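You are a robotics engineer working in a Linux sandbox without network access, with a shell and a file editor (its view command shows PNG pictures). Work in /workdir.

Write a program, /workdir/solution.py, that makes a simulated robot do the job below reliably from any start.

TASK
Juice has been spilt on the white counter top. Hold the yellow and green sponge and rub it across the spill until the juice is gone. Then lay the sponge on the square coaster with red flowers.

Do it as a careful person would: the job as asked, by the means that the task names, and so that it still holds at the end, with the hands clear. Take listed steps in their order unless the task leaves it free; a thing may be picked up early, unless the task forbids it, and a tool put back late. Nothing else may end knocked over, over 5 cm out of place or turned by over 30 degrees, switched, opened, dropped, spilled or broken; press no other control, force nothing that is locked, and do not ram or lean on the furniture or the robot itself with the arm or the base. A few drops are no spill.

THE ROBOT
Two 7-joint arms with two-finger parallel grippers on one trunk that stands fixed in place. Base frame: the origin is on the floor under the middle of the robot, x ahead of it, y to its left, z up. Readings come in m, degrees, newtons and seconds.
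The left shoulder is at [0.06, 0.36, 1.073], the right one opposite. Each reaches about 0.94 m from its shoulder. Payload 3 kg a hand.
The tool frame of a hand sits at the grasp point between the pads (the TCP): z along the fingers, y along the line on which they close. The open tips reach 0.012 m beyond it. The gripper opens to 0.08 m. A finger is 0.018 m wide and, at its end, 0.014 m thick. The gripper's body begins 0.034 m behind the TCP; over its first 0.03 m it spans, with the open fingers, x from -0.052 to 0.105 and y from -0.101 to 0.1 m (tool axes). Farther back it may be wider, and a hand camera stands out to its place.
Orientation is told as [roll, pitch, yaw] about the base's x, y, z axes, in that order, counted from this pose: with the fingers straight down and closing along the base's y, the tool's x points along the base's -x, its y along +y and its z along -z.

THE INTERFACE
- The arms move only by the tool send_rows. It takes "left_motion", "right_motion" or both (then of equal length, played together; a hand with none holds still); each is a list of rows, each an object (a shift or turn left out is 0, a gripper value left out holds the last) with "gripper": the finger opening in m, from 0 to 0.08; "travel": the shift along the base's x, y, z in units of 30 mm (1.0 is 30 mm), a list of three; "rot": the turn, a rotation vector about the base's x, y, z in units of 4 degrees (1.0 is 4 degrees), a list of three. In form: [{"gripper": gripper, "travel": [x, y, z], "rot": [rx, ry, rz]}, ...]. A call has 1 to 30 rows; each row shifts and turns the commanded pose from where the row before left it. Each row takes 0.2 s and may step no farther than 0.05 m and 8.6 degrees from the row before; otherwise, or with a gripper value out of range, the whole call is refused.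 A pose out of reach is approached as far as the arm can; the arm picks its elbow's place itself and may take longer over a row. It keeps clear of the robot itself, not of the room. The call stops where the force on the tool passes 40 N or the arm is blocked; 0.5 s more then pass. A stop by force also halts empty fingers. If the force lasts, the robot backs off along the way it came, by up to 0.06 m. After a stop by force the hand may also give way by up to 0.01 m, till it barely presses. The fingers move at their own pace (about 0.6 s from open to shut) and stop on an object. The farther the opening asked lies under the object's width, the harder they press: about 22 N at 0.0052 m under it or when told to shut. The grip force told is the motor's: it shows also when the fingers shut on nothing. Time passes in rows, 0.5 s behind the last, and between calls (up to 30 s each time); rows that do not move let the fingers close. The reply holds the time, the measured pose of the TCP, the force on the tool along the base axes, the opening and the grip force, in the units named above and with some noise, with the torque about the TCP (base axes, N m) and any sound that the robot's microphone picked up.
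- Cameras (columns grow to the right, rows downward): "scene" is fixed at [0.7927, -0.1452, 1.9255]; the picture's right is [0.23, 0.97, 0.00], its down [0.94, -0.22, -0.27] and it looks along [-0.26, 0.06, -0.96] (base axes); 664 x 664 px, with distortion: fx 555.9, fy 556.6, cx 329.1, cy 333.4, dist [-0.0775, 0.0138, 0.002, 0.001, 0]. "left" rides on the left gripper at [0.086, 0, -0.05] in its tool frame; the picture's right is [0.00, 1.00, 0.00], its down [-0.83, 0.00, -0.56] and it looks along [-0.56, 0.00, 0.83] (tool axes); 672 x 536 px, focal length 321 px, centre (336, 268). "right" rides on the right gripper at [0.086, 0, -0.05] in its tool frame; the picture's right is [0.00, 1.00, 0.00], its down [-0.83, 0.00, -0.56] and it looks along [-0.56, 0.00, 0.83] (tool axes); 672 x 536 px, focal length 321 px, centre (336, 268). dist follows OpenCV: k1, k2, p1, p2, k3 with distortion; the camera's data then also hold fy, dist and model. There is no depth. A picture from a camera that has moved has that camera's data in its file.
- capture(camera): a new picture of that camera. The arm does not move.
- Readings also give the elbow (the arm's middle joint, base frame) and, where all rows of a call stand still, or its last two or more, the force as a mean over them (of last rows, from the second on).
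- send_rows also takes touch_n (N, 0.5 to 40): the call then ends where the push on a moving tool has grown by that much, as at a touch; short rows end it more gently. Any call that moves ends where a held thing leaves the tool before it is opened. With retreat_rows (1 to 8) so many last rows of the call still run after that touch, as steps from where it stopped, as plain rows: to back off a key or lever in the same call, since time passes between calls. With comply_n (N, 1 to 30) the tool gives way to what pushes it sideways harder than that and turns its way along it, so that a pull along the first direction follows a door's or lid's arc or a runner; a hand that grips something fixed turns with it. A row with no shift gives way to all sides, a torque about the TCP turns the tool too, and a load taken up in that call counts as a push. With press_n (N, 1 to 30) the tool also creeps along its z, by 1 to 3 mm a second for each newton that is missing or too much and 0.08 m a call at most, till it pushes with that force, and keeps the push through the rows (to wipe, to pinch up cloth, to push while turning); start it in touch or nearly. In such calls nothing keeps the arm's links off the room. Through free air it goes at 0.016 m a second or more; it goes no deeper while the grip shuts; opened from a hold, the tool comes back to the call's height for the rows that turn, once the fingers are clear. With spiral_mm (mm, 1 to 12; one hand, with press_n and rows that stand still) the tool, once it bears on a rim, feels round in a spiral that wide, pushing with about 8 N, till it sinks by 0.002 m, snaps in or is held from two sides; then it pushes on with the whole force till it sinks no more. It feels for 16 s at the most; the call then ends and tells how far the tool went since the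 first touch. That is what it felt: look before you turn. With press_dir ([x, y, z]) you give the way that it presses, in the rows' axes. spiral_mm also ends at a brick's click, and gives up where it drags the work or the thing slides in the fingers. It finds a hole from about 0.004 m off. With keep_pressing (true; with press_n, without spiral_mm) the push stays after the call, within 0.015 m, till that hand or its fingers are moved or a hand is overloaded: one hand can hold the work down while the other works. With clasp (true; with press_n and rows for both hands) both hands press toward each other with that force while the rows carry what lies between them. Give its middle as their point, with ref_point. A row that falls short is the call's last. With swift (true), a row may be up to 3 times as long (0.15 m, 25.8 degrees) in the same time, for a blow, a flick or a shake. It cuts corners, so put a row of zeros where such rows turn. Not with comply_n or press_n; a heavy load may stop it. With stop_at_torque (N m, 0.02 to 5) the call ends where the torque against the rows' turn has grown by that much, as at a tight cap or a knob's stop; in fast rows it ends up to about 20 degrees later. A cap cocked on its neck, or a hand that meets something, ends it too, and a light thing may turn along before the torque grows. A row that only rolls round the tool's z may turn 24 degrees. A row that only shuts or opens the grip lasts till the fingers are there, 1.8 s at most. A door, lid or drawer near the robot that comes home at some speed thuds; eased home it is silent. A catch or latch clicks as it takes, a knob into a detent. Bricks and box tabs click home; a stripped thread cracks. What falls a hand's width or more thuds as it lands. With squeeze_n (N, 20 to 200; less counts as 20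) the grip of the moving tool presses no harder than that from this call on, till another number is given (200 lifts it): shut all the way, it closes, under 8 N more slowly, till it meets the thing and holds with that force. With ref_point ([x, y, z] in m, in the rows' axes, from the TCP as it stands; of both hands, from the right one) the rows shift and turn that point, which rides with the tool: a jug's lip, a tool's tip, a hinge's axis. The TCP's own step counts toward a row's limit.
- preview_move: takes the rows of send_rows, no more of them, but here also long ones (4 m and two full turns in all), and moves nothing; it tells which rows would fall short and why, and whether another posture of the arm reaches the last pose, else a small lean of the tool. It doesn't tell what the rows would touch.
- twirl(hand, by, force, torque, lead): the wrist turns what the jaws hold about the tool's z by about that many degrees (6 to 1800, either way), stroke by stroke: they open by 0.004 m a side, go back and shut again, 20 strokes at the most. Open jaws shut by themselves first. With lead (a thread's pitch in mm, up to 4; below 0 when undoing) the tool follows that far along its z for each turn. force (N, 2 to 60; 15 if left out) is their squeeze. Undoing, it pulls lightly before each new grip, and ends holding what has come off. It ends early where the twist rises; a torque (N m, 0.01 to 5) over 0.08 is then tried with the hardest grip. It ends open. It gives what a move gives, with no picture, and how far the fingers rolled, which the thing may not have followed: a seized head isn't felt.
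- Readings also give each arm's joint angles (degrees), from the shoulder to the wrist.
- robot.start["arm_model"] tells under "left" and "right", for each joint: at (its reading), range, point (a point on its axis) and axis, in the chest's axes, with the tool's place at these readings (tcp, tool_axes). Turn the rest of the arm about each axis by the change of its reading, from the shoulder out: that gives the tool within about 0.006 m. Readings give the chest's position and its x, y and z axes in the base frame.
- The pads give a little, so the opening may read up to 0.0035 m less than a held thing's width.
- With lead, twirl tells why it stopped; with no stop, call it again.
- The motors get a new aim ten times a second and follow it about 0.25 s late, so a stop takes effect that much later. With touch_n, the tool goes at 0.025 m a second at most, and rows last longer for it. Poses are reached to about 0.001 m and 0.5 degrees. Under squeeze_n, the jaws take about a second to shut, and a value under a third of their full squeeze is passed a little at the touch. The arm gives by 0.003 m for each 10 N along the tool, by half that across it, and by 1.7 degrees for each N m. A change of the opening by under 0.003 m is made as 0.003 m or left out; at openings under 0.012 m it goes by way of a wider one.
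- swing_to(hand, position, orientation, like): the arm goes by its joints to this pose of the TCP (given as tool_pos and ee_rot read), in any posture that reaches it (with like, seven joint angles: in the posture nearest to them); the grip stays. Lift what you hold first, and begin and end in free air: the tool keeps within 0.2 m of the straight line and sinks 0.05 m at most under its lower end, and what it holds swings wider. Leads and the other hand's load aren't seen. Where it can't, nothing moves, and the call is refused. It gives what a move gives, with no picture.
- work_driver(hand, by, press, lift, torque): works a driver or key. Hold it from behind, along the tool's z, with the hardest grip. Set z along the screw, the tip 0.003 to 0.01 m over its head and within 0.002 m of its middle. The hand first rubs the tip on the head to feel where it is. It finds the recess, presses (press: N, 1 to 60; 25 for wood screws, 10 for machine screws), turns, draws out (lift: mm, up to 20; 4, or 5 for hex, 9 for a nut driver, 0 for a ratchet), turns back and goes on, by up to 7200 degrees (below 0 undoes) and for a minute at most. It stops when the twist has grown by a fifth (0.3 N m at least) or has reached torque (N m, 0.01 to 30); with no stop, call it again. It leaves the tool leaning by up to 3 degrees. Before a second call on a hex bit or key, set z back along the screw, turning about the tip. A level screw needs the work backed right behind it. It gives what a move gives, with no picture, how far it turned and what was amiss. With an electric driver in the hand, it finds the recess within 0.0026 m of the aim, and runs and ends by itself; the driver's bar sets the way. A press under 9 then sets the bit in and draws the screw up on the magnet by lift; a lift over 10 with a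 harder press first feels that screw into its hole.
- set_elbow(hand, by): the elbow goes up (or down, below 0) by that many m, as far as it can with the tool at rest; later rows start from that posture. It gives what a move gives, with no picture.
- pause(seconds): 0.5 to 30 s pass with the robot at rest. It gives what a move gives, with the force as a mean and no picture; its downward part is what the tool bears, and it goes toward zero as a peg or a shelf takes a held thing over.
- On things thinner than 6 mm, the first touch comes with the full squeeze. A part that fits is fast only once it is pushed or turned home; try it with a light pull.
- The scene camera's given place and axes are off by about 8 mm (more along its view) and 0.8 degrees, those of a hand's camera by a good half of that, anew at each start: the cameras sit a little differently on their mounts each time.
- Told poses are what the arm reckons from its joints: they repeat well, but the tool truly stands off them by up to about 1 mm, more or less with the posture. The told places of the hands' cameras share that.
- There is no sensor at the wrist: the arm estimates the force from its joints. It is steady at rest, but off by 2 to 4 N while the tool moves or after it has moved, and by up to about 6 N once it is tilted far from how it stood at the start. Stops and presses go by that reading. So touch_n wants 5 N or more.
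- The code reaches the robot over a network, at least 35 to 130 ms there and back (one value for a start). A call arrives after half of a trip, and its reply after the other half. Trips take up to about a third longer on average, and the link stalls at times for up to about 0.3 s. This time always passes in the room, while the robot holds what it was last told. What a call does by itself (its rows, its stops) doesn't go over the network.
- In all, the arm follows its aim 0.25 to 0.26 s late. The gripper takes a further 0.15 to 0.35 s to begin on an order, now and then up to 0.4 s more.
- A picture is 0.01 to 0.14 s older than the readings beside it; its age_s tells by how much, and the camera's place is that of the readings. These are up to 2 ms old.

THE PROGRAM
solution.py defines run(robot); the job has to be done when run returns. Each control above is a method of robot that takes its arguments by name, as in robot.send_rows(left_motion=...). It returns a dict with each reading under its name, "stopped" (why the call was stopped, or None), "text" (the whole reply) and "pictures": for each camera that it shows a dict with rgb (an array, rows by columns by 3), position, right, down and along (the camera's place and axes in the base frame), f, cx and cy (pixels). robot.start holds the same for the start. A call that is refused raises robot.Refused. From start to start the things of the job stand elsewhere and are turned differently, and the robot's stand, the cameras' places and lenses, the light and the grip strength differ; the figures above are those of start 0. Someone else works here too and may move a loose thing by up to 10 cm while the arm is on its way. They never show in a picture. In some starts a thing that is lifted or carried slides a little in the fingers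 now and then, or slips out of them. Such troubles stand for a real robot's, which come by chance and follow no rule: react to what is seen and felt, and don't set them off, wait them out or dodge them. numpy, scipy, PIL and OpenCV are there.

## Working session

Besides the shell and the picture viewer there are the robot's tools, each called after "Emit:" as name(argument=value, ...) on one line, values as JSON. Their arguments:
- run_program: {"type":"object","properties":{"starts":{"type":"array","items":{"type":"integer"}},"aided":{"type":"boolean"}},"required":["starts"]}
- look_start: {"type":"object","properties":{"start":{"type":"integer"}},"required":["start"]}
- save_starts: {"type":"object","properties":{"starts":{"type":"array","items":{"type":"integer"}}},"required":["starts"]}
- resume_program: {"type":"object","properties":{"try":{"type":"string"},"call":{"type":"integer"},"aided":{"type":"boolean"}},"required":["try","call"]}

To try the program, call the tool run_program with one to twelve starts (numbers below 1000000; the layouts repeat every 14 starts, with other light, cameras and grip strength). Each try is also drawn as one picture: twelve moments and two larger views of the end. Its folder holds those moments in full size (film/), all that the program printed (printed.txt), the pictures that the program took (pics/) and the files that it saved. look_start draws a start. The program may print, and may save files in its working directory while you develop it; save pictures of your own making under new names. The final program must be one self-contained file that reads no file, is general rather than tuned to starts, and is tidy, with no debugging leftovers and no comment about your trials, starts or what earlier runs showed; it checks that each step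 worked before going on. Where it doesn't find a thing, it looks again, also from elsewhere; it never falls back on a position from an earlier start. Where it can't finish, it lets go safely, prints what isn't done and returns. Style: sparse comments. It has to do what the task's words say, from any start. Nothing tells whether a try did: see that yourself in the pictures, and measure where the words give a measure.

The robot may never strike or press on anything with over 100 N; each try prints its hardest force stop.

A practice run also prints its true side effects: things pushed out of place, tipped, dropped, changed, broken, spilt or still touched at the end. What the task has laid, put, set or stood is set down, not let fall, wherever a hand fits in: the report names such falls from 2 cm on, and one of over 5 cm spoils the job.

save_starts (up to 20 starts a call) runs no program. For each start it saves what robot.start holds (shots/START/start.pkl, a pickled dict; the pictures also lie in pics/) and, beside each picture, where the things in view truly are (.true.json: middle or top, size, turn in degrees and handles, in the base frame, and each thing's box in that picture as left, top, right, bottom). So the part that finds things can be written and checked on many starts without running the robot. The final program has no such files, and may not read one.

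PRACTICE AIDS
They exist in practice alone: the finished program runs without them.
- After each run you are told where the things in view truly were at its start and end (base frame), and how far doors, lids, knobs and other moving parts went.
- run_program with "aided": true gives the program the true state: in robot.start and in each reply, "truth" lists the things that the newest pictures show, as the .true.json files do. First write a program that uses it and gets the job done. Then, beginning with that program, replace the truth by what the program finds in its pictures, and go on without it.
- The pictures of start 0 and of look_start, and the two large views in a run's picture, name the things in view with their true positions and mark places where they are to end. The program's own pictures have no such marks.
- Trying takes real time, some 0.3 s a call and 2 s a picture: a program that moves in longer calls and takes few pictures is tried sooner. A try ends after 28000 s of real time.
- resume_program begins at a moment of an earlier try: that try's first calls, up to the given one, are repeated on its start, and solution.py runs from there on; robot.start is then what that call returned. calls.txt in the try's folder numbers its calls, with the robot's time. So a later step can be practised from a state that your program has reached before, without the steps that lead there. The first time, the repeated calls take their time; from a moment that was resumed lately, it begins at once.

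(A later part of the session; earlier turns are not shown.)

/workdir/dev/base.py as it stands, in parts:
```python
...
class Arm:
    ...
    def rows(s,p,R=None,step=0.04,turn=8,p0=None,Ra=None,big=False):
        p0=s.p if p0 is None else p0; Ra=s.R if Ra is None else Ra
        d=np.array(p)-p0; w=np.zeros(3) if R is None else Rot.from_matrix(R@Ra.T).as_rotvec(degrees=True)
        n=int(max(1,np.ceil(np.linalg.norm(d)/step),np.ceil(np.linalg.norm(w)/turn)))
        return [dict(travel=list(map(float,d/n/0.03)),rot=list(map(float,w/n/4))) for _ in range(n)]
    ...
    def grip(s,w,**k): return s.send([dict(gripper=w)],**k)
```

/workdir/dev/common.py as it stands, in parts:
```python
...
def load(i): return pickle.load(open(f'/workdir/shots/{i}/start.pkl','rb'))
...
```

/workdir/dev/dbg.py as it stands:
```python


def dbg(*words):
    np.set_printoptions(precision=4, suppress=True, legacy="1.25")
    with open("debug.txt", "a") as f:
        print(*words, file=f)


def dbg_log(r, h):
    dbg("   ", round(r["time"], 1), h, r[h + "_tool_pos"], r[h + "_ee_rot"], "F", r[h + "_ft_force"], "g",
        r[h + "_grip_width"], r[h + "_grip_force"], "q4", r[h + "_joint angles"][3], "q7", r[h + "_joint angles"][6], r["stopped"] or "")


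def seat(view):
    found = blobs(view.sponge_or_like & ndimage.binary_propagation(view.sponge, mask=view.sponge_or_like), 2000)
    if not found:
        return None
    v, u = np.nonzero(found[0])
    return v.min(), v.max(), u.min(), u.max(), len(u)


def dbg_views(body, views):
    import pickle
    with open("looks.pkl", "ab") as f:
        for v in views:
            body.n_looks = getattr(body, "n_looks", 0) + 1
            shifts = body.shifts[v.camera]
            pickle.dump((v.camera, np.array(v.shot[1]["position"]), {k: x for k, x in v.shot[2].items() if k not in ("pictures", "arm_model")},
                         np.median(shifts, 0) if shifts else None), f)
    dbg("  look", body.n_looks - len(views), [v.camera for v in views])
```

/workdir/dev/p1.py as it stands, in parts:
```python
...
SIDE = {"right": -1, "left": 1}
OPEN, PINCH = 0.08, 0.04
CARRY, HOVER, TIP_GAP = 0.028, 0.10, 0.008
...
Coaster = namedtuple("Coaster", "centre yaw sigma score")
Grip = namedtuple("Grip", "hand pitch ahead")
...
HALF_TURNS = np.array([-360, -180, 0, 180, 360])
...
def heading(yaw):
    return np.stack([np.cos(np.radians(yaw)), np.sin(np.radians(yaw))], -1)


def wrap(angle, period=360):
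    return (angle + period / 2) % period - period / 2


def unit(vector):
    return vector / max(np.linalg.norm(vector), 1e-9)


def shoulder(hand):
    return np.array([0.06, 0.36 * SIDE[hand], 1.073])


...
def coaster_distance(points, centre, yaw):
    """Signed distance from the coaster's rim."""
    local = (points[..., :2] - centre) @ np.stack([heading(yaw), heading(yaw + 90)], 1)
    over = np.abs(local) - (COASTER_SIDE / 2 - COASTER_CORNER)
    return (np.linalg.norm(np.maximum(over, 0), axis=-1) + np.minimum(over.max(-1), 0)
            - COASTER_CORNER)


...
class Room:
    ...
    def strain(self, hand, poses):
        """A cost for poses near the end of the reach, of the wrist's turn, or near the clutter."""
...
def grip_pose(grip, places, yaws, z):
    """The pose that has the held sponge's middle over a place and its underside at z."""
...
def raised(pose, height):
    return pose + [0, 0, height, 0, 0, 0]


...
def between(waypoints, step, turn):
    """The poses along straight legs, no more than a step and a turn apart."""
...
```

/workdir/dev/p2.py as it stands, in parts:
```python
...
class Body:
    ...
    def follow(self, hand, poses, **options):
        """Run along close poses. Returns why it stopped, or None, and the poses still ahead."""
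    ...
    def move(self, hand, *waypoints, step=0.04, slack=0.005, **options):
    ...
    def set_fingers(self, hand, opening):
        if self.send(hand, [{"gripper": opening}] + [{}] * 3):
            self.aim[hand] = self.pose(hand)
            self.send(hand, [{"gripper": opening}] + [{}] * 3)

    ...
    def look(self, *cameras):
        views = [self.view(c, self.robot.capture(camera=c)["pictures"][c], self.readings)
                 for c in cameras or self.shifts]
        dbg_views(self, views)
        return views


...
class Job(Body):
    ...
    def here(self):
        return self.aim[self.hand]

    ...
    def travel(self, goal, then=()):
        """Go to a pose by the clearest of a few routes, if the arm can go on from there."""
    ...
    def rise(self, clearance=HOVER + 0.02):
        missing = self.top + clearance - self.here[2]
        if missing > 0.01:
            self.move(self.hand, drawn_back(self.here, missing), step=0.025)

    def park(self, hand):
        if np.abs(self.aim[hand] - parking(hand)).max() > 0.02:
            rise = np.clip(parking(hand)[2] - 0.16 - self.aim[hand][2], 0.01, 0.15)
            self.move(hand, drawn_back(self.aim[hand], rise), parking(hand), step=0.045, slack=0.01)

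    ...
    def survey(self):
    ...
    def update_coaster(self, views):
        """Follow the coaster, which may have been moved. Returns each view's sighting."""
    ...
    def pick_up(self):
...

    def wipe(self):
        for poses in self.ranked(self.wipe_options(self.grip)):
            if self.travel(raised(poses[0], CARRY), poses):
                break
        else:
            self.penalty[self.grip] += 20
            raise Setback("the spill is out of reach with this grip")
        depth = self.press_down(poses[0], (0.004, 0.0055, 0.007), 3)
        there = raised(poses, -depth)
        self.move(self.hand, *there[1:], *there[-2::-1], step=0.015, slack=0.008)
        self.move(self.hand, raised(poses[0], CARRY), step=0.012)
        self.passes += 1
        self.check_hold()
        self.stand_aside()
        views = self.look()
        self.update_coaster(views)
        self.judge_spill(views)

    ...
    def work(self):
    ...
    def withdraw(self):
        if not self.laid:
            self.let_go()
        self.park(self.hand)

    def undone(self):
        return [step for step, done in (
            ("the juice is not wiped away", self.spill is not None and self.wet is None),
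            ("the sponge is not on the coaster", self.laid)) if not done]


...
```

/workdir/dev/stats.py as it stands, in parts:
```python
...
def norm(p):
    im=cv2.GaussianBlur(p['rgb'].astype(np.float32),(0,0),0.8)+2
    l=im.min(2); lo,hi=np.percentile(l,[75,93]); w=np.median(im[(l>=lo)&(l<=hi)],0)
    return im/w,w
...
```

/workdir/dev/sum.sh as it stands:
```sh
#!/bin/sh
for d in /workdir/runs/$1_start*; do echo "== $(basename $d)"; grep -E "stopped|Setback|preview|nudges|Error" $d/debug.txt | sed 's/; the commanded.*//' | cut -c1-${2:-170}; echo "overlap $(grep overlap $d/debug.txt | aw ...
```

Emit:
run_program(starts=[123,1001,2002,3004,4013,5555,60606,77777])

```text
start 123: the program ran to its end; ended at 89 s after 63 calls; force stops 0; side effects: none; picture: runs/010_start123/film.png
truly, at the start (base frame, m): sponge middle [0.902, -0.303, 0.926]; floral coaster middle [0.503, 0.071, 0.912], turned -85.0 degrees; tape end middle [0.589, 0.277, 1.016], its own corners [[0.627, 0.265, 1.032], [0.566, 0.31, 1.003], [0.551, 0.29, 1.003], [0.612, 0.245, 1.032]], 100% lying open; tape hub middle [0.639, 0.24, 0.989], turned 54.0 degrees; tape roll middle [0.639, 0.24, 0.988], turned 54.0 degrees; gumball machine lid middle [0.688, 0.369, 1.107], turned -123.0 degrees; tape dispenser middle [0.633, 0.244, 0.961], turned -36.0 degrees; gumball middle [0.667, 0.34, 1.022], turned -45.0 degrees; gumball middle [0.697, 0.328, 1.028], turned -45.0 degrees; gumball middle [0.681, 0.333, 1.021], turned -45.0 degrees; gumball middle [0.657, 0.351, 1.021], turned -45.0 degrees; gumball middle [0.695, 0.344, 1.031], turned -45.0 degrees; gumball middle [0.71, 0.336, 1.027], turned -45.0 degrees; gumball middle [0.672, 0.349, 1.011], turned -45.0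 degrees; gumball middle [0.699, 0.338, 1.017], turned -45.0 degrees; gumball middle [0.686, 0.343, 1.011], turned -45.0 degrees
truly, at the end (base frame, m): sponge middle [0.504, 0.069, 0.931]; floral coaster middle [0.503, 0.071, 0.912], turned -85.0 degrees; gumball machine lid middle [0.688, 0.369, 1.107], turned -123.0 degrees; tape end middle [0.589, 0.277, 1.016], its own corners [[0.627, 0.265, 1.032], [0.566, 0.31, 1.003], [0.551, 0.29, 1.003], [0.612, 0.245, 1.032]], 100% lying open; gumball middle [0.652, 0.384, 1.026], turned -45.0 degrees; gumball middle [0.661, 0.396, 1.025], turned -45.0 degrees; gumball middle [0.656, 0.371, 1.02], turned -45.0 degrees
truly, parts that move: top left unit drawer slides from 0 (shut) to 475 (open) mm: 0 at the start, 0 to 0 on the way, 0 at the end; tear bar turns from 0 (shut) to 35 (open) degrees: -0.4 at the start, -0.4 to -0.4 on the way, -0.4 at the end; second left unit drawer slides from 0 (shut) to 475 (open) mm: 0 at the start, 0 to 0 on the way, 0 at the end
Done.

start 1001: the program ran to its end; ended at 83 s after 64 calls; force stops 0; side effects: none; picture: runs/010_start1001/film.png
truly, at the start (base frame, m): sponge middle [0.699, -0.255, 0.926]; floral coaster middle [0.43, 0.042, 0.912], turned 17.0 degrees; tape end middle [0.66, 0.277, 1.016], its own corners [[0.697, 0.265, 1.032], [0.636, 0.31, 1.003], [0.621, 0.29, 1.003], [0.683, 0.245, 1.032]], 100% lying open; tape hub middle [0.709, 0.24, 0.989], turned 54.0 degrees; tape roll middle [0.709, 0.24, 0.988], turned 54.0 degrees; tape dispenser middle [0.704, 0.244, 0.961], turned -36.0 degrees; gumball middle [0.738, 0.34, 1.022], turned -45.0 degrees; gumball middle [0.751, 0.333, 1.021], turned -45.0 degrees; gumball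 middle [0.767, 0.328, 1.028], turned -45.0 degrees; gumball middle [0.727, 0.371, 1.02], turned -45.0 degrees; gumball middle [0.734, 0.361, 1.011], turned -45.0 degrees; gumball middle [0.722, 0.384, 1.026], turned -45.0 degrees; gumball middle [0.738, 0.372, 1.029], turned -45.0 degrees; gumball middle [0.731, 0.396, 1.025], turned -45.0 degrees; gumball middle [0.742, 0.392, 1.035], turned -45.0 degrees; gumball middle [0.746, 0.398, 1.018], turned -45.0 degrees
truly, at the end (base frame, m): sponge middle [0.432, 0.042, 0.931]; floral coaster middle [0.43, 0.042, 0.912], turned 17.0 degrees
truly, parts that move: top left unit drawer slides from 0 (shut) to 475 (open) mm: 0 at the start, 0 to 0 on the way, 0 at the end; tear bar turns from 0 (shut) to 35 (open) degrees: -0.4 at the start, -0.4 to -0.4 on the way, -0.4 at the end
Done.

start 2002: the program ran to its end; ended at 85 s after 63 calls; force stops 0; side effects: none; picture: runs/010_start2002/film.png
truly, at the start (base frame, m): sponge middle [0.839, -0.343, 0.926]; floral coaster middle [0.46, 0.136, 0.912], turned 33.0 degrees; tape end middle [0.624, 0.383, 1.016], its own corners [[0.662, 0.371, 1.032], [0.601, 0.416, 1.003], [0.586, 0.396, 1.003], [0.647, 0.351, 1.032]], 100% lying open; tape hub middle [0.674, 0.347, 0.989], turned 54.0 degrees; tape roll middle [0.674, 0.347, 0.988], turned 54.0 degrees; tape dispenser middle [0.668, 0.351, 0.961], turned -36.0 degrees; gumball machine lid middle [0.724, 0.475, 1.107], turned -123.0 degrees; gumball middle [0.702, 0.446, 1.022], turned -45.0 degrees; gumball middle [0.716, 0.44, 1.021], turned -45.0 degrees; gumball middle [0.732, 0.435, 1.028], turned -45.0 degrees; gumball middle [0.693, 0.457, 1.021], turned -45.0 degrees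; gumball middle [0.73, 0.45, 1.031], turned -45.0 degrees; gumball middle [0.746, 0.442, 1.027], turned -45.0 degrees; gumball middle [0.734, 0.445, 1.017], turned -45.0 degrees; first stirring spring middle [0.723, 0.461, 1.024], turned to -0.0 degrees (shut 0.0, open 100.0); gumball middle [0.691, 0.478, 1.02], turned -45.0 degrees
truly, at the end (base frame, m): sponge middle [0.46, 0.138, 0.931]; floral coaster middle [0.46, 0.136, 0.912], turned 33.0 degrees; tape end middle [0.624, 0.383, 1.016], its own corners [[0.662, 0.371, 1.032], [0.601, 0.416, 1.003], [0.586, 0.396, 1.003], [0.647, 0.351, 1.032]], 100% lying open; gumball machine lid middle [0.724, 0.475, 1.107], turned -123.0 degrees
truly, parts that move: first stirring spring turns from 0 (shut) to 100 (open) degrees: -0 at the start, -0 to -0 on the way, -0 at the end; top left unit drawer slides from 0 (shut) to 475 (open) mm: 0 at the start, 0 to 0 on the way, 0 at the end; second left unit drawer slides from 0 (shut) to 475 (open) mm: 0 at the start, 0 to 0 on the way, 0 at the end; tear bar turns from 0 (shut) to 35 (open) degrees: -0.4 at the start, -0.4 to -0.4 on the way, -0.4 at the end
Done.

start 3004: the program ran to its end; ended at 86 s after 65 calls; force stops 0; side effects: none; picture: runs/010_start3004/film.png
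truly, at the start (base frame, m): sponge middle [0.767, -0.085, 0.926]; floral coaster middle [0.326, 0.094, 0.912], turned 168.0 degrees; tape end middle [0.589, 0.348, 1.016], its own corners [[0.626, 0.336, 1.032], [0.565, 0.381, 1.003], [0.551, 0.361, 1.003], [0.612, 0.316, 1.032]], 100% lying open; tape hub middle [0.638, 0.311, 0.989], turned 54.0 degrees; tape roll middle [0.638, 0.311, 0.988], turned 54.0 degrees; gumball machine lid middle [0.688, 0.44, 1.107], turned -123.0 degrees; gumball middle [0.667, 0.411, 1.022], turned -45.0 degrees; gumball middle [0.657, 0.422, 1.021], turned -45.0 degrees; gumball middle [0.681, 0.404, 1.021], turned -45.0 degrees; gumball middle [0.697, 0.399, 1.028], turned -45.0 degrees; gumball middle [0.695, 0.415, 1.031], turned -45.0 degrees; gumball middle [0.656, 0.442, 1.02], turned -45.0 degrees; gumball middle [0.672, 0.42, 1.011], turned -45.0 degrees; gumball middle [0.667, 0.443, 1.029], turned -45.0 degrees; gumball middle [0.663, 0.432, 1.011], turned -45.0 degrees; gumball middle [0.652, 0.455, 1.026], turned -45.0 degrees
truly, at the end (base frame, m): sponge middle [0.328, 0.097, 0.931]; floral coaster middle [0.326, 0.094, 0.912], turned 168.0 degrees; gumball machine lid middle [0.688, 0.44, 1.107], turned -123.0 degrees; tape end middle [0.589, 0.348, 1.016], its own corners [[0.626, 0.336, 1.032], [0.565, 0.381, 1.003], [0.551, 0.361, 1.003], [0.612, 0.316, 1.032]], 100% lying open; gumball middle [0.652, 0.455, 1.026], turned -45.0 degrees; gumball middle [0.66, 0.467, 1.025], turned -45.0 degrees; gumball middle [0.656, 0.442, 1.02], turned -45.0 degrees; gumball middle [0.657, 0.422, 1.021], turned -45.0 degrees; gumball middle [0.671, 0.463, 1.035], turned -45.0 degrees; gumball middle [0.667, 0.443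, 1.029], turned -45.0 degrees; gumball middle [0.674, 0.478, 1.03], turned -45.0 degrees
truly, parts that move: tear bar turns from 0 (shut) to 35 (open) degrees: -0.5 at the start, -0.5 to -0.5 on the way, -0.5 at the end; top left unit drawer slides from 0 (shut) to 475 (open) mm: 0 at the start, 0 to 0 on the way, 0 at the end
Done.

start 4013: the program ran to its end; ended at 87 s after 64 calls; force stops 0; side effects: none; picture: runs/010_start4013/film.png
truly, at the start (base frame, m): sponge middle [0.589, 0.022, 0.926]; floral coaster middle [0.452, 0.241, 0.912], turned 34.0 degrees; tape end middle [0.624, 0.383, 1.016], its own corners [[0.662, 0.371, 1.032], [0.601, 0.416, 1.003], [0.586, 0.396, 1.003], [0.647, 0.351, 1.032]], 100% lying open; gumball machine lid middle [0.724, 0.475, 1.107], turned -123.0 degrees; gumball middle [0.693, 0.457, 1.021], turned -45.0 degrees; gumball middle [0.687, 0.49, 1.026], turned -45.0 degrees; gumball middle [0.691, 0.478, 1.02], turned -45.0 degrees; gumball middle [0.702, 0.446, 1.022], turned -45.0 degrees; tape hub middle [0.674, 0.347, 0.989], turned 54.0 degrees; tape roll middle [0.674, 0.347, 0.988], turned 54.0 degrees; gumball middle [0.703, 0.479, 1.029], turned -45.0 degrees; gumball middle [0.698, 0.467, 1.011], turned -45.0 degrees; gumball middle [0.696, 0.502, 1.025], turned -45.0 degrees; gumball middle [0.706, 0.498, 1.035], turned -45.0 degrees; gumball middle [0.716, 0.44, 1.021], turned -45.0 degrees; gumball middle [0.708, 0.456, 1.011], turned -45.0 degrees
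truly, at the end (base frame, m): sponge middle [0.449, 0.244, 0.931]; floral coaster middle [0.452, 0.241, 0.912], turned 34.0 degrees; tape end middle [0.624, 0.383, 1.016], its own corners [[0.662, 0.371, 1.032], [0.601, 0.416, 1.003], [0.586, 0.396, 1.003], [0.647, 0.351, 1.032]], 100% lying open; gumball machine lid middle [0.724, 0.475, 1.107], turned -123.0 degrees
truly, parts that move: tear bar turns from 0 (shut) to 35 (open) degrees: -0.5 at the start, -0.5 to -0.5 on the way, -0.5 at the end; gumball machine crank turns from 0 (shut) to 360 (open) degrees: -0 at the start, -0 to -0 on the way, -0 at the end
Done.

start 5555: the program ran to its end; ended at 84 s after 63 calls; force stops 0; side effects: none; picture: runs/010_start5555/film.png
truly, at the start (base frame, m): sponge middle [0.902, -0.302, 0.926]; floral coaster middle [0.503, 0.071, 0.912], turned -85.0 degrees; tape end middle [0.589, 0.277, 1.016], its own corners [[0.627, 0.265, 1.032], [0.565, 0.31, 1.003], [0.551, 0.29, 1.003], [0.612, 0.245, 1.032]], 100% lying open; tape hub middle [0.638, 0.241, 0.989], turned 54.0 degrees; tape roll middle [0.638, 0.241, 0.988], turned 54.0 degrees; tape dispenser middle [0.633, 0.245, 0.961], turned -36.0 degrees; gumball machine lid middle [0.688, 0.369, 1.107], turned -123.0 degrees; gumball middle [0.667, 0.34, 1.022], turned -45.0 degrees; gumball middle [0.681, 0.334, 1.021], turned -45.0 degrees; gumball middle [0.657, 0.351, 1.021], turned -45.0 degrees; gumball middle [0.697, 0.329, 1.028], turned -45.0 degrees; gumball middle [0.695, 0.344, 1.031], turned -45.0 degrees; gumball middle [0.672, 0.35, 1.011], turned -45.0 degrees; gumball middle [0.699, 0.339, 1.017], turned -45.0 degrees; gumball middle [0.71, 0.336, 1.027], turned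 -45.0 degrees; gumball middle [0.663, 0.361, 1.011], turned -45.0 degrees
truly, at the end (base frame, m): sponge middle [0.505, 0.065, 0.931]; floral coaster middle [0.503, 0.071, 0.912], turned -85.0 degrees; gumball machine lid middle [0.688, 0.369, 1.107], turned -123.0 degrees; tape end middle [0.589, 0.277, 1.016], its own corners [[0.627, 0.265, 1.032], [0.565, 0.31, 1.003], [0.551, 0.29, 1.003], [0.612, 0.245, 1.032]], 100% lying open; gumball middle [0.652, 0.384, 1.026], turned -45.0 degrees; gumball middle [0.66, 0.396, 1.025], turned -45.0 degrees; gumball middle [0.671, 0.392, 1.035], turned -45.0 degrees; gumball middle [0.656, 0.372, 1.02], turned -45.0 degrees
truly, parts that move: top left unit drawer slides from 0 (shut) to 475 (open) mm: 0 at the start, 0 to 0 on the way, 0 at the end; tear bar turns from 0 (shut) to 35 (open) degrees: -0.4 at the start, -0.4 to -0.4 on the way, -0.4 at the end; second left unit drawer slides from 0 (shut) to 475 (open) mm: 0 at the start, 0 to 0 on the way, 0 at the end
Done.

start 60606: the program ran to its end; ended at 93 s after 63 calls; force stops 0; side effects: none; picture: runs/010_start60606/film.png
truly, at the start (base frame, m): sponge middle [0.839, -0.343, 0.926]; floral coaster middle [0.46, 0.136, 0.912], turned 33.0 degrees; tape end middle [0.624, 0.383, 1.016], its own corners [[0.662, 0.371, 1.032], [0.601, 0.416, 1.003], [0.586, 0.396, 1.003], [0.647, 0.351, 1.032]], 100% lying open; tape hub middle [0.674, 0.347, 0.989], turned 54.0 degrees; tape roll middle [0.674, 0.347, 0.988], turned 54.0 degrees; tape dispenser middle [0.668, 0.351, 0.961], turned -36.0 degrees; gumball middle [0.702, 0.446, 1.022], turned -45.0 degrees; gumball middle [0.716, 0.44, 1.021], turned -45.0 degrees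; gumball middle [0.732, 0.435, 1.028], turned -45.0 degrees; gumball middle [0.693, 0.457, 1.021], turned -45.0 degrees; gumball machine lid middle [0.724, 0.475, 1.107], turned -123.0 degrees; gumball middle [0.73, 0.45, 1.031], turned -45.0 degrees; gumball middle [0.708, 0.456, 1.011], turned -45.0 degrees; gumball middle [0.721, 0.45, 1.011], turned -45.0 degrees; gumball middle [0.734, 0.445, 1.017], turned -45.0 degrees; gumball middle [0.746, 0.442, 1.027], turned -45.0 degrees
truly, at the end (base frame, m): sponge middle [0.462, 0.134, 0.931]; floral coaster middle [0.46, 0.136, 0.912], turned 33.0 degrees; tape end middle [0.624, 0.383, 1.016], its own corners [[0.662, 0.371, 1.032], [0.601, 0.416, 1.003], [0.586, 0.396, 1.003], [0.647, 0.351, 1.032]], 100% lying open; gumball machine lid middle [0.724, 0.475, 1.107], turned -123.0 degrees
truly, parts that move: top left unit drawer slides from 0 (shut) to 475 (open) mm: 0 at the start, 0 to 0 on the way, 0 at the end; second left unit drawer slides from 0 (shut) to 475 (open) mm: 0 at the start, 0 to 0 on the way, 0 at the end; tear bar turns from 0 (shut) to 35 (open) degrees: -0.4 at the start, -0.4 to -0.4 on the way, -0.4 at the end
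Done.

start 77777: the program ran to its end; ended at 81 s after 63 calls; force stops 0; side effects: none; picture: runs/010_start77777/film.png
truly, at the start (base frame, m): sponge middle [0.699, -0.255, 0.926]; floral coaster middle [0.43, 0.043, 0.912], turned 17.0 degrees; tape end middle [0.66, 0.277, 1.016], its own corners [[0.697, 0.265, 1.032], [0.636, 0.31, 1.003], [0.621, 0.29, 1.003], [0.682, 0.245, 1.032]], 100% lying open; tape hub middle [0.709, 0.241, 0.989], turned 54.0 degrees; tape roll middle [0.709, 0.241, 0.988], turned 54.0 degrees; tape dispenser middle [0.704, 0.245, 0.961], turned -36.0 degrees; gumball machine lid middle [0.759, 0.369, 1.107], turned -123.0 degrees; gumball middle [0.738, 0.34, 1.022], turned -45.0 degrees; gumball middle [0.728, 0.351, 1.021], turned -45.0 degrees; gumball middle [0.751, 0.334, 1.021], turned -45.0 degrees; gumball middle [0.767, 0.329, 1.028], turned -45.0 degrees; gumball middle [0.743, 0.35, 1.011], turned -45.0 degrees; gumball middle [0.727, 0.372, 1.02], turned -45.0 degrees; gumball middle [0.766, 0.344, 1.031], turned -45.0 degrees; gumball middle [0.734, 0.361, 1.011], turned -45.0 degrees; gumball middle [0.738, 0.372, 1.029], turned -45.0 degrees
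truly, at the end (base frame, m): sponge middle [0.428, 0.043, 0.931]; floral coaster middle [0.43, 0.043, 0.912], turned 17.0 degrees
truly, parts that move: top left unit drawer slides from 0 (shut) to 475 (open) mm: 0 at the start, 0 to 0 on the way, 0 at the end; tear bar turns from 0 (shut) to 35 (open) degrees: -0.4 at the start, -0.4 to -0.4 on the way, -0.4 at the end
Done.
```

```bash
cd /workdir; sh dev/sum.sh 010
```

```text
== 010_start1001
overlap 0.93 0.89 0.88 0.88 0.87 0.89 0.89   [(scene,0,1.0),(right,0,0.0),(left,0,1.0)] [(right,0,1.0),(scene,0,0.35)] 0.43157114397
== 010_start123
overlap 0.87 0.82 0.84 0.83 0.83 0.83 0.83   [(scene,0,1.0),(right,0,0.93),(left,0,1.0)] [(right,0,1.0),(scene,0,0.65)] 0.19802332613
== 010_start2002
overlap 0.89 0.85 0.84 0.83 0.84 0.82 0.84   [(scene,0,1.0),(right,0,0.0),(left,0,1.0)] [(right,0,1.0),(scene,0,0.06)] 0.39646131750
== 010_start3004
overlap 0.92 0.9 0.92 0.91 0.9 0.9 0.9   [(scene,0,1.0),(right,0,0.0),(left,0,1.0)] [(right,0,1.0),(scene,0,0.0)] 0.33171864950
== 010_start4013
    30.0 right [0.588, 0.0149, 0.9342] [-0.1, -18.9, 82.6] F [0.9, -0.1, 2.8] g 0.0416 7.0 q4 113.5 q7 -71.9 stopped in row 4 (right hand): the held thing left the tool
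overlap 0.91 0.84 0.83 0.79 0.77 0.8 0.82   [(scene,0,1.0),(right,0,0.0),(left,0,1.0)] [(right,0,1.0),(scene,0,0.04)] 0.33364255570
== 010_start5555
overlap 0.86 0.79 0.8 0.81 0.8 0.79 0.79   [(scene,0,0.85),(right,0,0.85),(left,0,1.0)] [(right,0,1.0),(scene,0,0.0)] 0.20983463413
== 010_start60606
overlap 0.92 0.83 0.81 0.82 0.77 0.79 0.81   [(scene,0,1.0),(right,0,0.0),(left,0,1.0)] [(right,0,1.0),(scene,0,0.78)] 0.40809250441
== 010_start77777
overlap 0.91 0.87 0.87 0.87 0.87 0.86 0.86   [(scene,0,1.0),(right,0,0.0),(left,0,1.0)] [(right,0,1.0),(scene,0,0.0)] 0.31855418163
```

View /workdir/runs/010_start123/film.png

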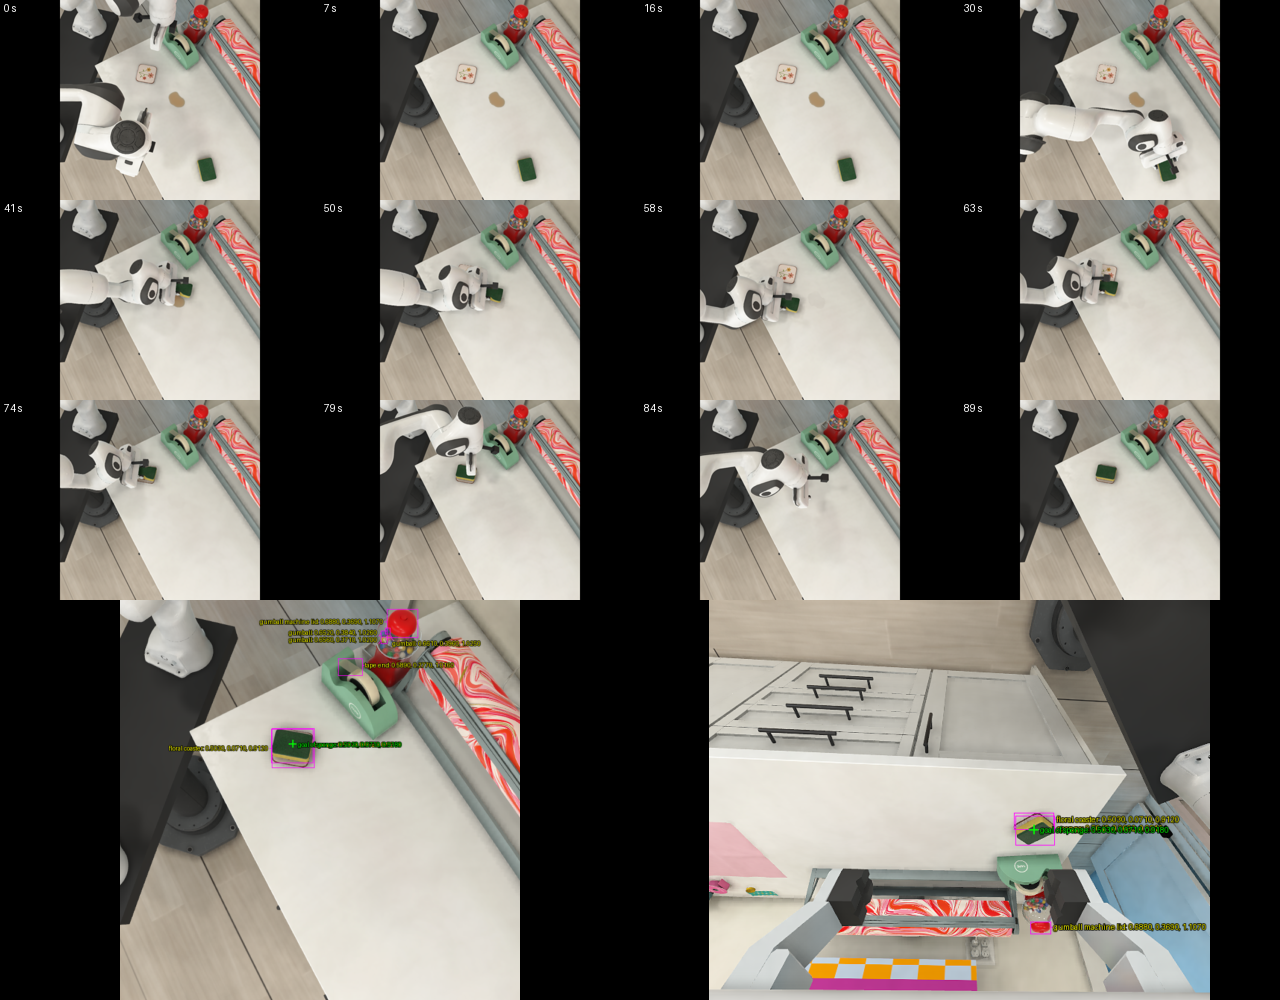

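```bash
cd /workdir; for d in runs/00[89]_* runs/010_*; do n=${d##*start}; echo "$d L$((n%14)) $(grep -E '^  close' $d/debug.txt | head -3| sed 's/.*array(\[//; s/\]), yaw=/ y/; s/, lie.*//' | cut -c1-32 | tr '\n' '|')"; done; sed -n 8,40p runs/010_start4013/debug.txt | cut -c1-170 | grep -v '^left_\|^time'
```

```text
runs/008_start0 L0  0.8393, -0.3433,  0.9121 y42.98| 0.8387, -0.344 ,  0.9108 y43.04|
runs/008_start1 L1  0.888 , -0.3036,  0.9082 y-33.8| 0.8889, -0.3034,  0.9094 y146.0|
runs/008_start13 L13  0.8796, -0.2419,  0.911  y30.60| 0.8789, -0.2406,  0.9147 y30.73| 0.8795, -0.2402,  0.9116 y30.82|
runs/008_start2 L2  0.7419, -0.1835,  0.9123 y12.35| 0.7425, -0.1832,  0.9108 y12.67|
runs/008_start5 L5  0.8001, -0.1058,  0.9125 y71.07| 0.7996, -0.1057,  0.9108 y70.95|
runs/008_start7 L7  0.6982, -0.256 ,  0.9122 y4.537| 0.698 , -0.2559,  0.9108 y4.345|
runs/009_start106 L8  0.7662, -0.0852,  0.9119 y140.1| 0.7655, -0.0856,  0.9119 y140.2|
runs/009_start107 L9 0.5888, 0.0211, 0.9116 y82.77664|0.5889, 0.0203, 0.9116 y82.79333|
runs/009_start111 L13  0.8789, -0.2417,  0.912  y29.94| 0.8786, -0.2416,  0.912  y29.92| 0.7558, -0.0143,  0.912  y30.81|
runs/009_start112 L0  0.8383, -0.3441,  0.9115 y42.43| 0.8388, -0.3451,  0.9115 y42.40|
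runs/009_start115 L3  0.5905, -0.1205,  0.9117 y17.97| 0.5905, -0.1201,  0.9117 y18.07|
runs/009_start118 L6  0.9524, -0.2525,  0.9141 y-20.6| 0.9531, -0.2529,  0.9141 y159.5|
runs/009_start123 L11 
runs/009_start124 L12  0.9267, -0.339 ,  0.912  y122.8| 0.9261, -0.338 ,  0.912  y122.9|
runs/010_start1001 L7  0.6984, -0.2573,  0.9122 y3.780| 0.698 , -0.2566,  0.9122 y3.848|
runs/010_start123 L11  0.9015, -0.3023,  0.9148 y117.2| 0.9024, -0.3029,  0.9148 y117.5|
runs/010_start2002 L0  0.8387, -0.3432,  0.9111 y42.82| 0.8382, -0.3429,  0.9111 y42.64|
runs/010_start3004 L8  0.7661, -0.0865,  0.9127 y140.6| 0.7659, -0.0858,  0.9127 y140.5|
runs/010_start4013 L9 0.5894, 0.0212, 0.9114 y82.32512|0.5897, 0.021 , 0.9114 y82.50346|
runs/010_start5555 L11  0.9006, -0.3001,  0.9157 y117.3| 0.9011, -0.3025,  0.9157 y117.1|
runs/010_start60606 L0  0.8395, -0.3437,  0.9117 y41.80| 0.8389, -0.344 ,  0.9117 y41.91|
runs/010_start77777 L7  0.6969, -0.2554,  0.9122 y4.738| 0.6968, -0.2555,  0.9122 y4.480|
  route 0 [0. 3. 3. 3. 3.]
    19.4 right [0.5853, 0.0001, 1.0332] [-0.1, -19.0, 81.5] F [0.2, 1.1, 0.9] g 0.08 0.0 q4 112.7 q7 -64.7 
  look 6 ['right']
top 0.9114238320112662 [0.7231 0.0841]
  close Sponge(centre=array([0.5894, 0.0212, 0.9114]), yaw=82.32512357419853, lie='flat', sigma=0.0035745378921083386)
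  options [(-3.2, 'right', -19, 82), (1.0, 'left', 0, -98), (1.3, 'right', 20, 82), (1.4, 'left', -10, -98)]
    23.8 right [0.5875, 0.0089, 0.9715] [0.0, -18.9, 82.0] F [0.8, 1.0, 0.6] g 0.08 0.0 q4 113.6 q7 -68.5 
  look 7 ['right']
  close Sponge(centre=array([0.5897, 0.021 , 0.9114]), yaw=82.50346760791328, lie='flat', sigma=0.0040808269233933315)
  options [(-3.2, 'right', -19, 83), (1.0, 'left', 0, -97), (1.3, 'right', 20, 83), (1.4, 'left', -10, -97)]
    26.1 right [0.5878, 0.0095, 0.9644] [0.0, -18.9, 82.5] F [-0.4, 0.6, 1.0] g 0.08 0.0 q4 113.4 q7 -70.3 
    28.0 right [0.5887, 0.0149, 0.9336] [0.0, -18.9, 82.5] F [0.7, 0.5, 0.9] g 0.08 0.1 q4 113.3 q7 -72.0 
    30.0 right [0.588, 0.0149, 0.9342] [-0.1, -18.9, 82.6] F [0.9, -0.1, 2.8] g 0.0416 7.0 q4 113.5 q7 -71.9 stopped in row 4 (right hand): the held thing left the tool; 
    31.3 right [0.588, 0.0148, 0.9347] [-0.1, -18.9, 82.6] F [0.6, 0.0, 2.4] g 0.0417 6.5 q4 113.4 q7 -71.9 
  look 8 ['right']
  overlap 0.91
    32.6 right [0.5882, 0.015, 0.9623] [-0.1, -18.9, 82.5] F [-0.1, 2.0, 0.0] g 0.0415 6.2 q4 112.9 q7 -69.7 
  look 9 ['right']
  overlap 0.84
  route 0 [0. 3. 3. 3. 3.]
    34.9 right [0.7474, 0.035, 0.9622] [-0.1, -19.3, 50.0] F [0.1, 0.3, 1.3] g 0.0415 6.4 q4 77.6 q7 -35.1 
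  look 10 ['right']
  overlap 0.83
    36.2 right [0.7474, 0.0351, 0.9398] [0.0, -19.2, 50.1] F [-1.1, 0.3, -0.3] g 0.0415 6.5 q4 78.0 q7 -36.6 
    37.3 right [0.7474, 0.0351, 0.9396] [0.0, -19.2, 50.1] F [-1.0, 0.7, -0.1] g 0.0415 6.4 q4 78.0 q7 -36.6 
    38.5 right [0.7475, 0.0351, 0.9326] [-0.1, -19.4, 50.1] F [0.3, 1.5, 3.9] g 0.0418 7.1 q4 78.2 q7 -36.9 
    39.6 right [0.7476, 0.0353, 0.9322] [-0.1, -19.3, 50.1] F [0.5, 1.2, 3.5] g 0.0418 7.1 q4 78.1 q7 -36.9 
    46.2 right [0.7448, 0.0774, 0.932] [0.1, -19.3, 50.1] F [-2.6, 0.8, 3.7] g 0.0417 6.7 q4 70.9 q7 -31.7 
    50.7 right [0.7469, 0.0353, 0.9318] [0.1, -19.3, 50.0] F [-2.1, 2.0, 3.6] g 0.0417 6.7 q4 78.3 q7 -36.2 
    51.9 right [0.747, 0.0347, 0.9614] [0.0, -19.2, 50.0] F [1.4, 1.2, 0.4] g 0.0415 5.9 q4 77.6 q7 -35.9 
  look 11 ['right']
  overlap 0.79
  route 0 [0. 3. 3. 3. 3.]
```

```bash
cd /workdir/dev; cat > stage.py <<'EOF'


# ======== development only: staged troubles
LAYOUTS = np.array([(0.839,-0.344),(0.89,-0.304),(0.743,-0.183),(0.592,-0.119),(0.942,-0.206),(0.8,-0.106),(0.953,-0.254),
                    (0.699,-0.255),(0.767,-0.085),(0.589,0.022),(0.857,0.023),(0.902,-0.302),(0.926,-0.339),(0.88,-0.242)])


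def true_thing(r, name):
    t = r.get("truth") or []
    if isinstance(t, dict):
        t = t.get("things", sum((v.get("things", []) if isinstance(v, dict) else v for v in t.values() if isinstance(v, (list, dict))), []))
    return next((x for x in t if x["name"] == name), None)


class Staged(Job):
    plan = {}

    def once(self, key):
        value = self.plan.pop(key, None)
        if value is not None:
            dbg("STAGE", key, value)
            print("STAGE", key, value)
        return value

    def find_sponge(self):
        sponge = super().find_sponge()
        if (d := self.once("sponge_far")) is not None:
            sponge = sponge._replace(centre=sponge.centre + [*d[:2], 0], yaw=sponge.yaw + d[2])
        return sponge

    def close_on(self, grip, pose):
        if (d := self.once("sponge_late")) is not None:
            pose = pose + np.r_[d[0] * heading(pose[5]) + d[1] * heading(pose[5] + 90), 0, 0, 0, d[2]]
        return super().close_on(grip, pose)

    def lay(self):
        if (d := self.once("coaster_early")) is not None:
            self.coaster = self.coaster._replace(centre=self.coaster.centre + d)
        return super().lay()

    def set_down(self, pose):
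        if (d := self.once("coaster_late")) is not None:
            pose = pose + [*d, 0, 0, 0, 0]
            self.move(self.hand, raised(pose, 0.024))
            self.coaster = self.coaster._replace(centre=self.coaster.centre + d)
        return super().set_down(pose)

    def send(self, hand, rows, **options):
        import inspect
        names = [f.function for f in inspect.stack()]
        for key in ("wipe travel", "wipe strokes", "lay travel", "wipe stand_aside"):
            a, b = key.split()
            if self.grip and a in names and len(rows) > 3 and (b in names or b == "strokes" and len(rows) > 12 and "travel" not in names) \
                    and self.once("slip " + key):
                n = len(rows) // 2
                super().send(hand, rows[:n - 1] + [dict(rows[n - 1], gripper=0.075)] + rows[n:n + 1], **options)
                super().send(hand, [dict(rows[-1], gripper=0.075), {}, {}])
                super().send(hand, [{"travel": [0, 0, 0.7]}, {}, {"gripper": PINCH}, {}, {}, {}])
                return f"stopped in row {n + 1} ({hand} hand): the held thing left the tool"
        return super().send(hand, rows, **options)

    def prepare(self, place, yaw, roll=0, push=0.0):
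        """Put the sponge somewhere else before the job begins."""
        self.survey()
        wet, self.wet = self.wet, None
        real, self.coaster = self.coaster, Coaster(np.array(place, float), 0, 0.001, 1)
        cost = lambda grip: abs(grip.pitch) / 50 + min(c for c, p in options(grip))
        def options(grip):
            yaws = wrap(yaw, 180) + HALF_TURNS
            poses = grip_pose(grip, place, yaws, self.top)
            return list(zip(self.room.strain(grip.hand, poses), poses))
        self.grip_cost = cost
        self.pick_up()
        del self.grip_cost
        self.coaster = real
        pose = min(options(self.grip), key=lambda o: o[0] + abs(o[1][5] - self.here[5]) / 500)[1]
        self.travel(raised(pose, CARRY))
        if roll:
            self.move(self.hand, raised(self.here, 0.035) + [0, 0, 0, roll, 0, 0])
            self.move(self.hand, raised(self.here, -0.022))
            self.grip = None
            self.set_fingers(self.hand, OPEN)
            self.move(self.hand, raised(self.here, 0.1))
        else:
            on = coaster_distance(np.array(place), *real[:2]) < 0.03
            self.set_down(raised(pose, 0.004 * on))
        if push:
            way = unit(np.array(place) - shoulder(self.hand)[:2])
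            self.set_fingers(self.hand, 0.0)
            y = np.degrees(np.arctan2(way[1], way[0])) + 180
            a = grip_pose(Grip(self.hand, 41, 0), np.array(place) - 0.075 * way, y, self.top + 0.002)
            a[5] = self.here[5] + wrap(y - self.here[5])
            self.move(self.hand, raised(a, 0.08)); self.move(self.hand, a)
            b = a + np.r_[(push + 0.03) * way, 0, 0, 0, 0]
            self.follow(self.hand, between([a, b], 0.008, 8))
            self.aim[self.hand] = self.pose(self.hand)
            self.move(self.hand, a); self.rise(); self.set_fingers(self.hand, OPEN)
        self.park(self.hand)
        self.look("scene")
        r = self.robot.capture(camera="scene")
        t = true_thing(r, "sponge")
        print("STAGED sponge", t and np.round(t["centre"], 3).tolist())
        dbg("STAGED", t)
        self.wet = wet


def run(robot):
    job = Staged(robot)
    t = true_thing(robot.start, "sponge")
    if t is None:
        for hand in SIDE:
            job.park(hand)
        t = true_thing(robot.capture(camera="scene"), "sponge")
    layout = int(np.argmin(np.linalg.norm(LAYOUTS - t["centre"][:2], axis=1)))
    job.plan = dict(PLANS.get(layout, {}))
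    try:
        if (d := job.once("prepare")) is not None:
            job.prepare(*d)
        job.work()
        job.withdraw()
    except Exception as error:
        print(__import__("traceback").format_exc())
    print(f"Not done: {' and '.join(job.undone())}." if job.undone() else "Done.", "unused:", job.plan)


EOF
cat > plans.py <<'EOF'
PLANS = {
    0: {"sponge_far": (-0.07, 0.07, 30), "slip lay travel": 1},
    2: {"sponge_late": (0, 0.035, 0), "coaster_early": np.array([0.07, -0.07])},
    3: {"slip wipe strokes": 1, "coaster_late": np.array([0.05, -0.07])},
    5: {"sponge_far": (0.1, 0, -40), "slip wipe travel": 1, "coaster_late": np.array([0.0, 0.03])},
    7: {"sponge_late": (0.03, 0, 0), "slip wipe stand_aside": 1},
    8: {"sponge_late": (0.0, 0.1, 0), "coaster_early": np.array([0.1, 0.0])},
}
EOF
cat > build.sh <<'EOF'
#!/bin/sh
cd /workdir/dev
if [ "$1" = final ]; then
  cat p1.py p2.py | grep -v -E '^\s*(dbg|view\.dbg)' > ../solution.py
elif [ "$1" = stage ]; then
  cat p1.py p2.py dbg.py stage.py plans.py > ../solution.py
else
  cat p1.py p2.py dbg.py > ../solution.py
fi
python3 -c "import ast;ast.parse(open('/workdir/solution.py').read())"
EOF
python3 - <<'EOF'
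s=open('p2.py').read()
s=s.replace('''    def wipe(self):
''','''    def wipe(self):
        self.update_coaster(self.look())
''')
open('p2.py','w').write(s)
EOF
sh build.sh stage; python3 -c "
import json;print(json.load(open('/workdir/shots/0/pics/000_scene.true.json')).keys())"
```

```text
dict_keys(['time_s', 'things'])
```

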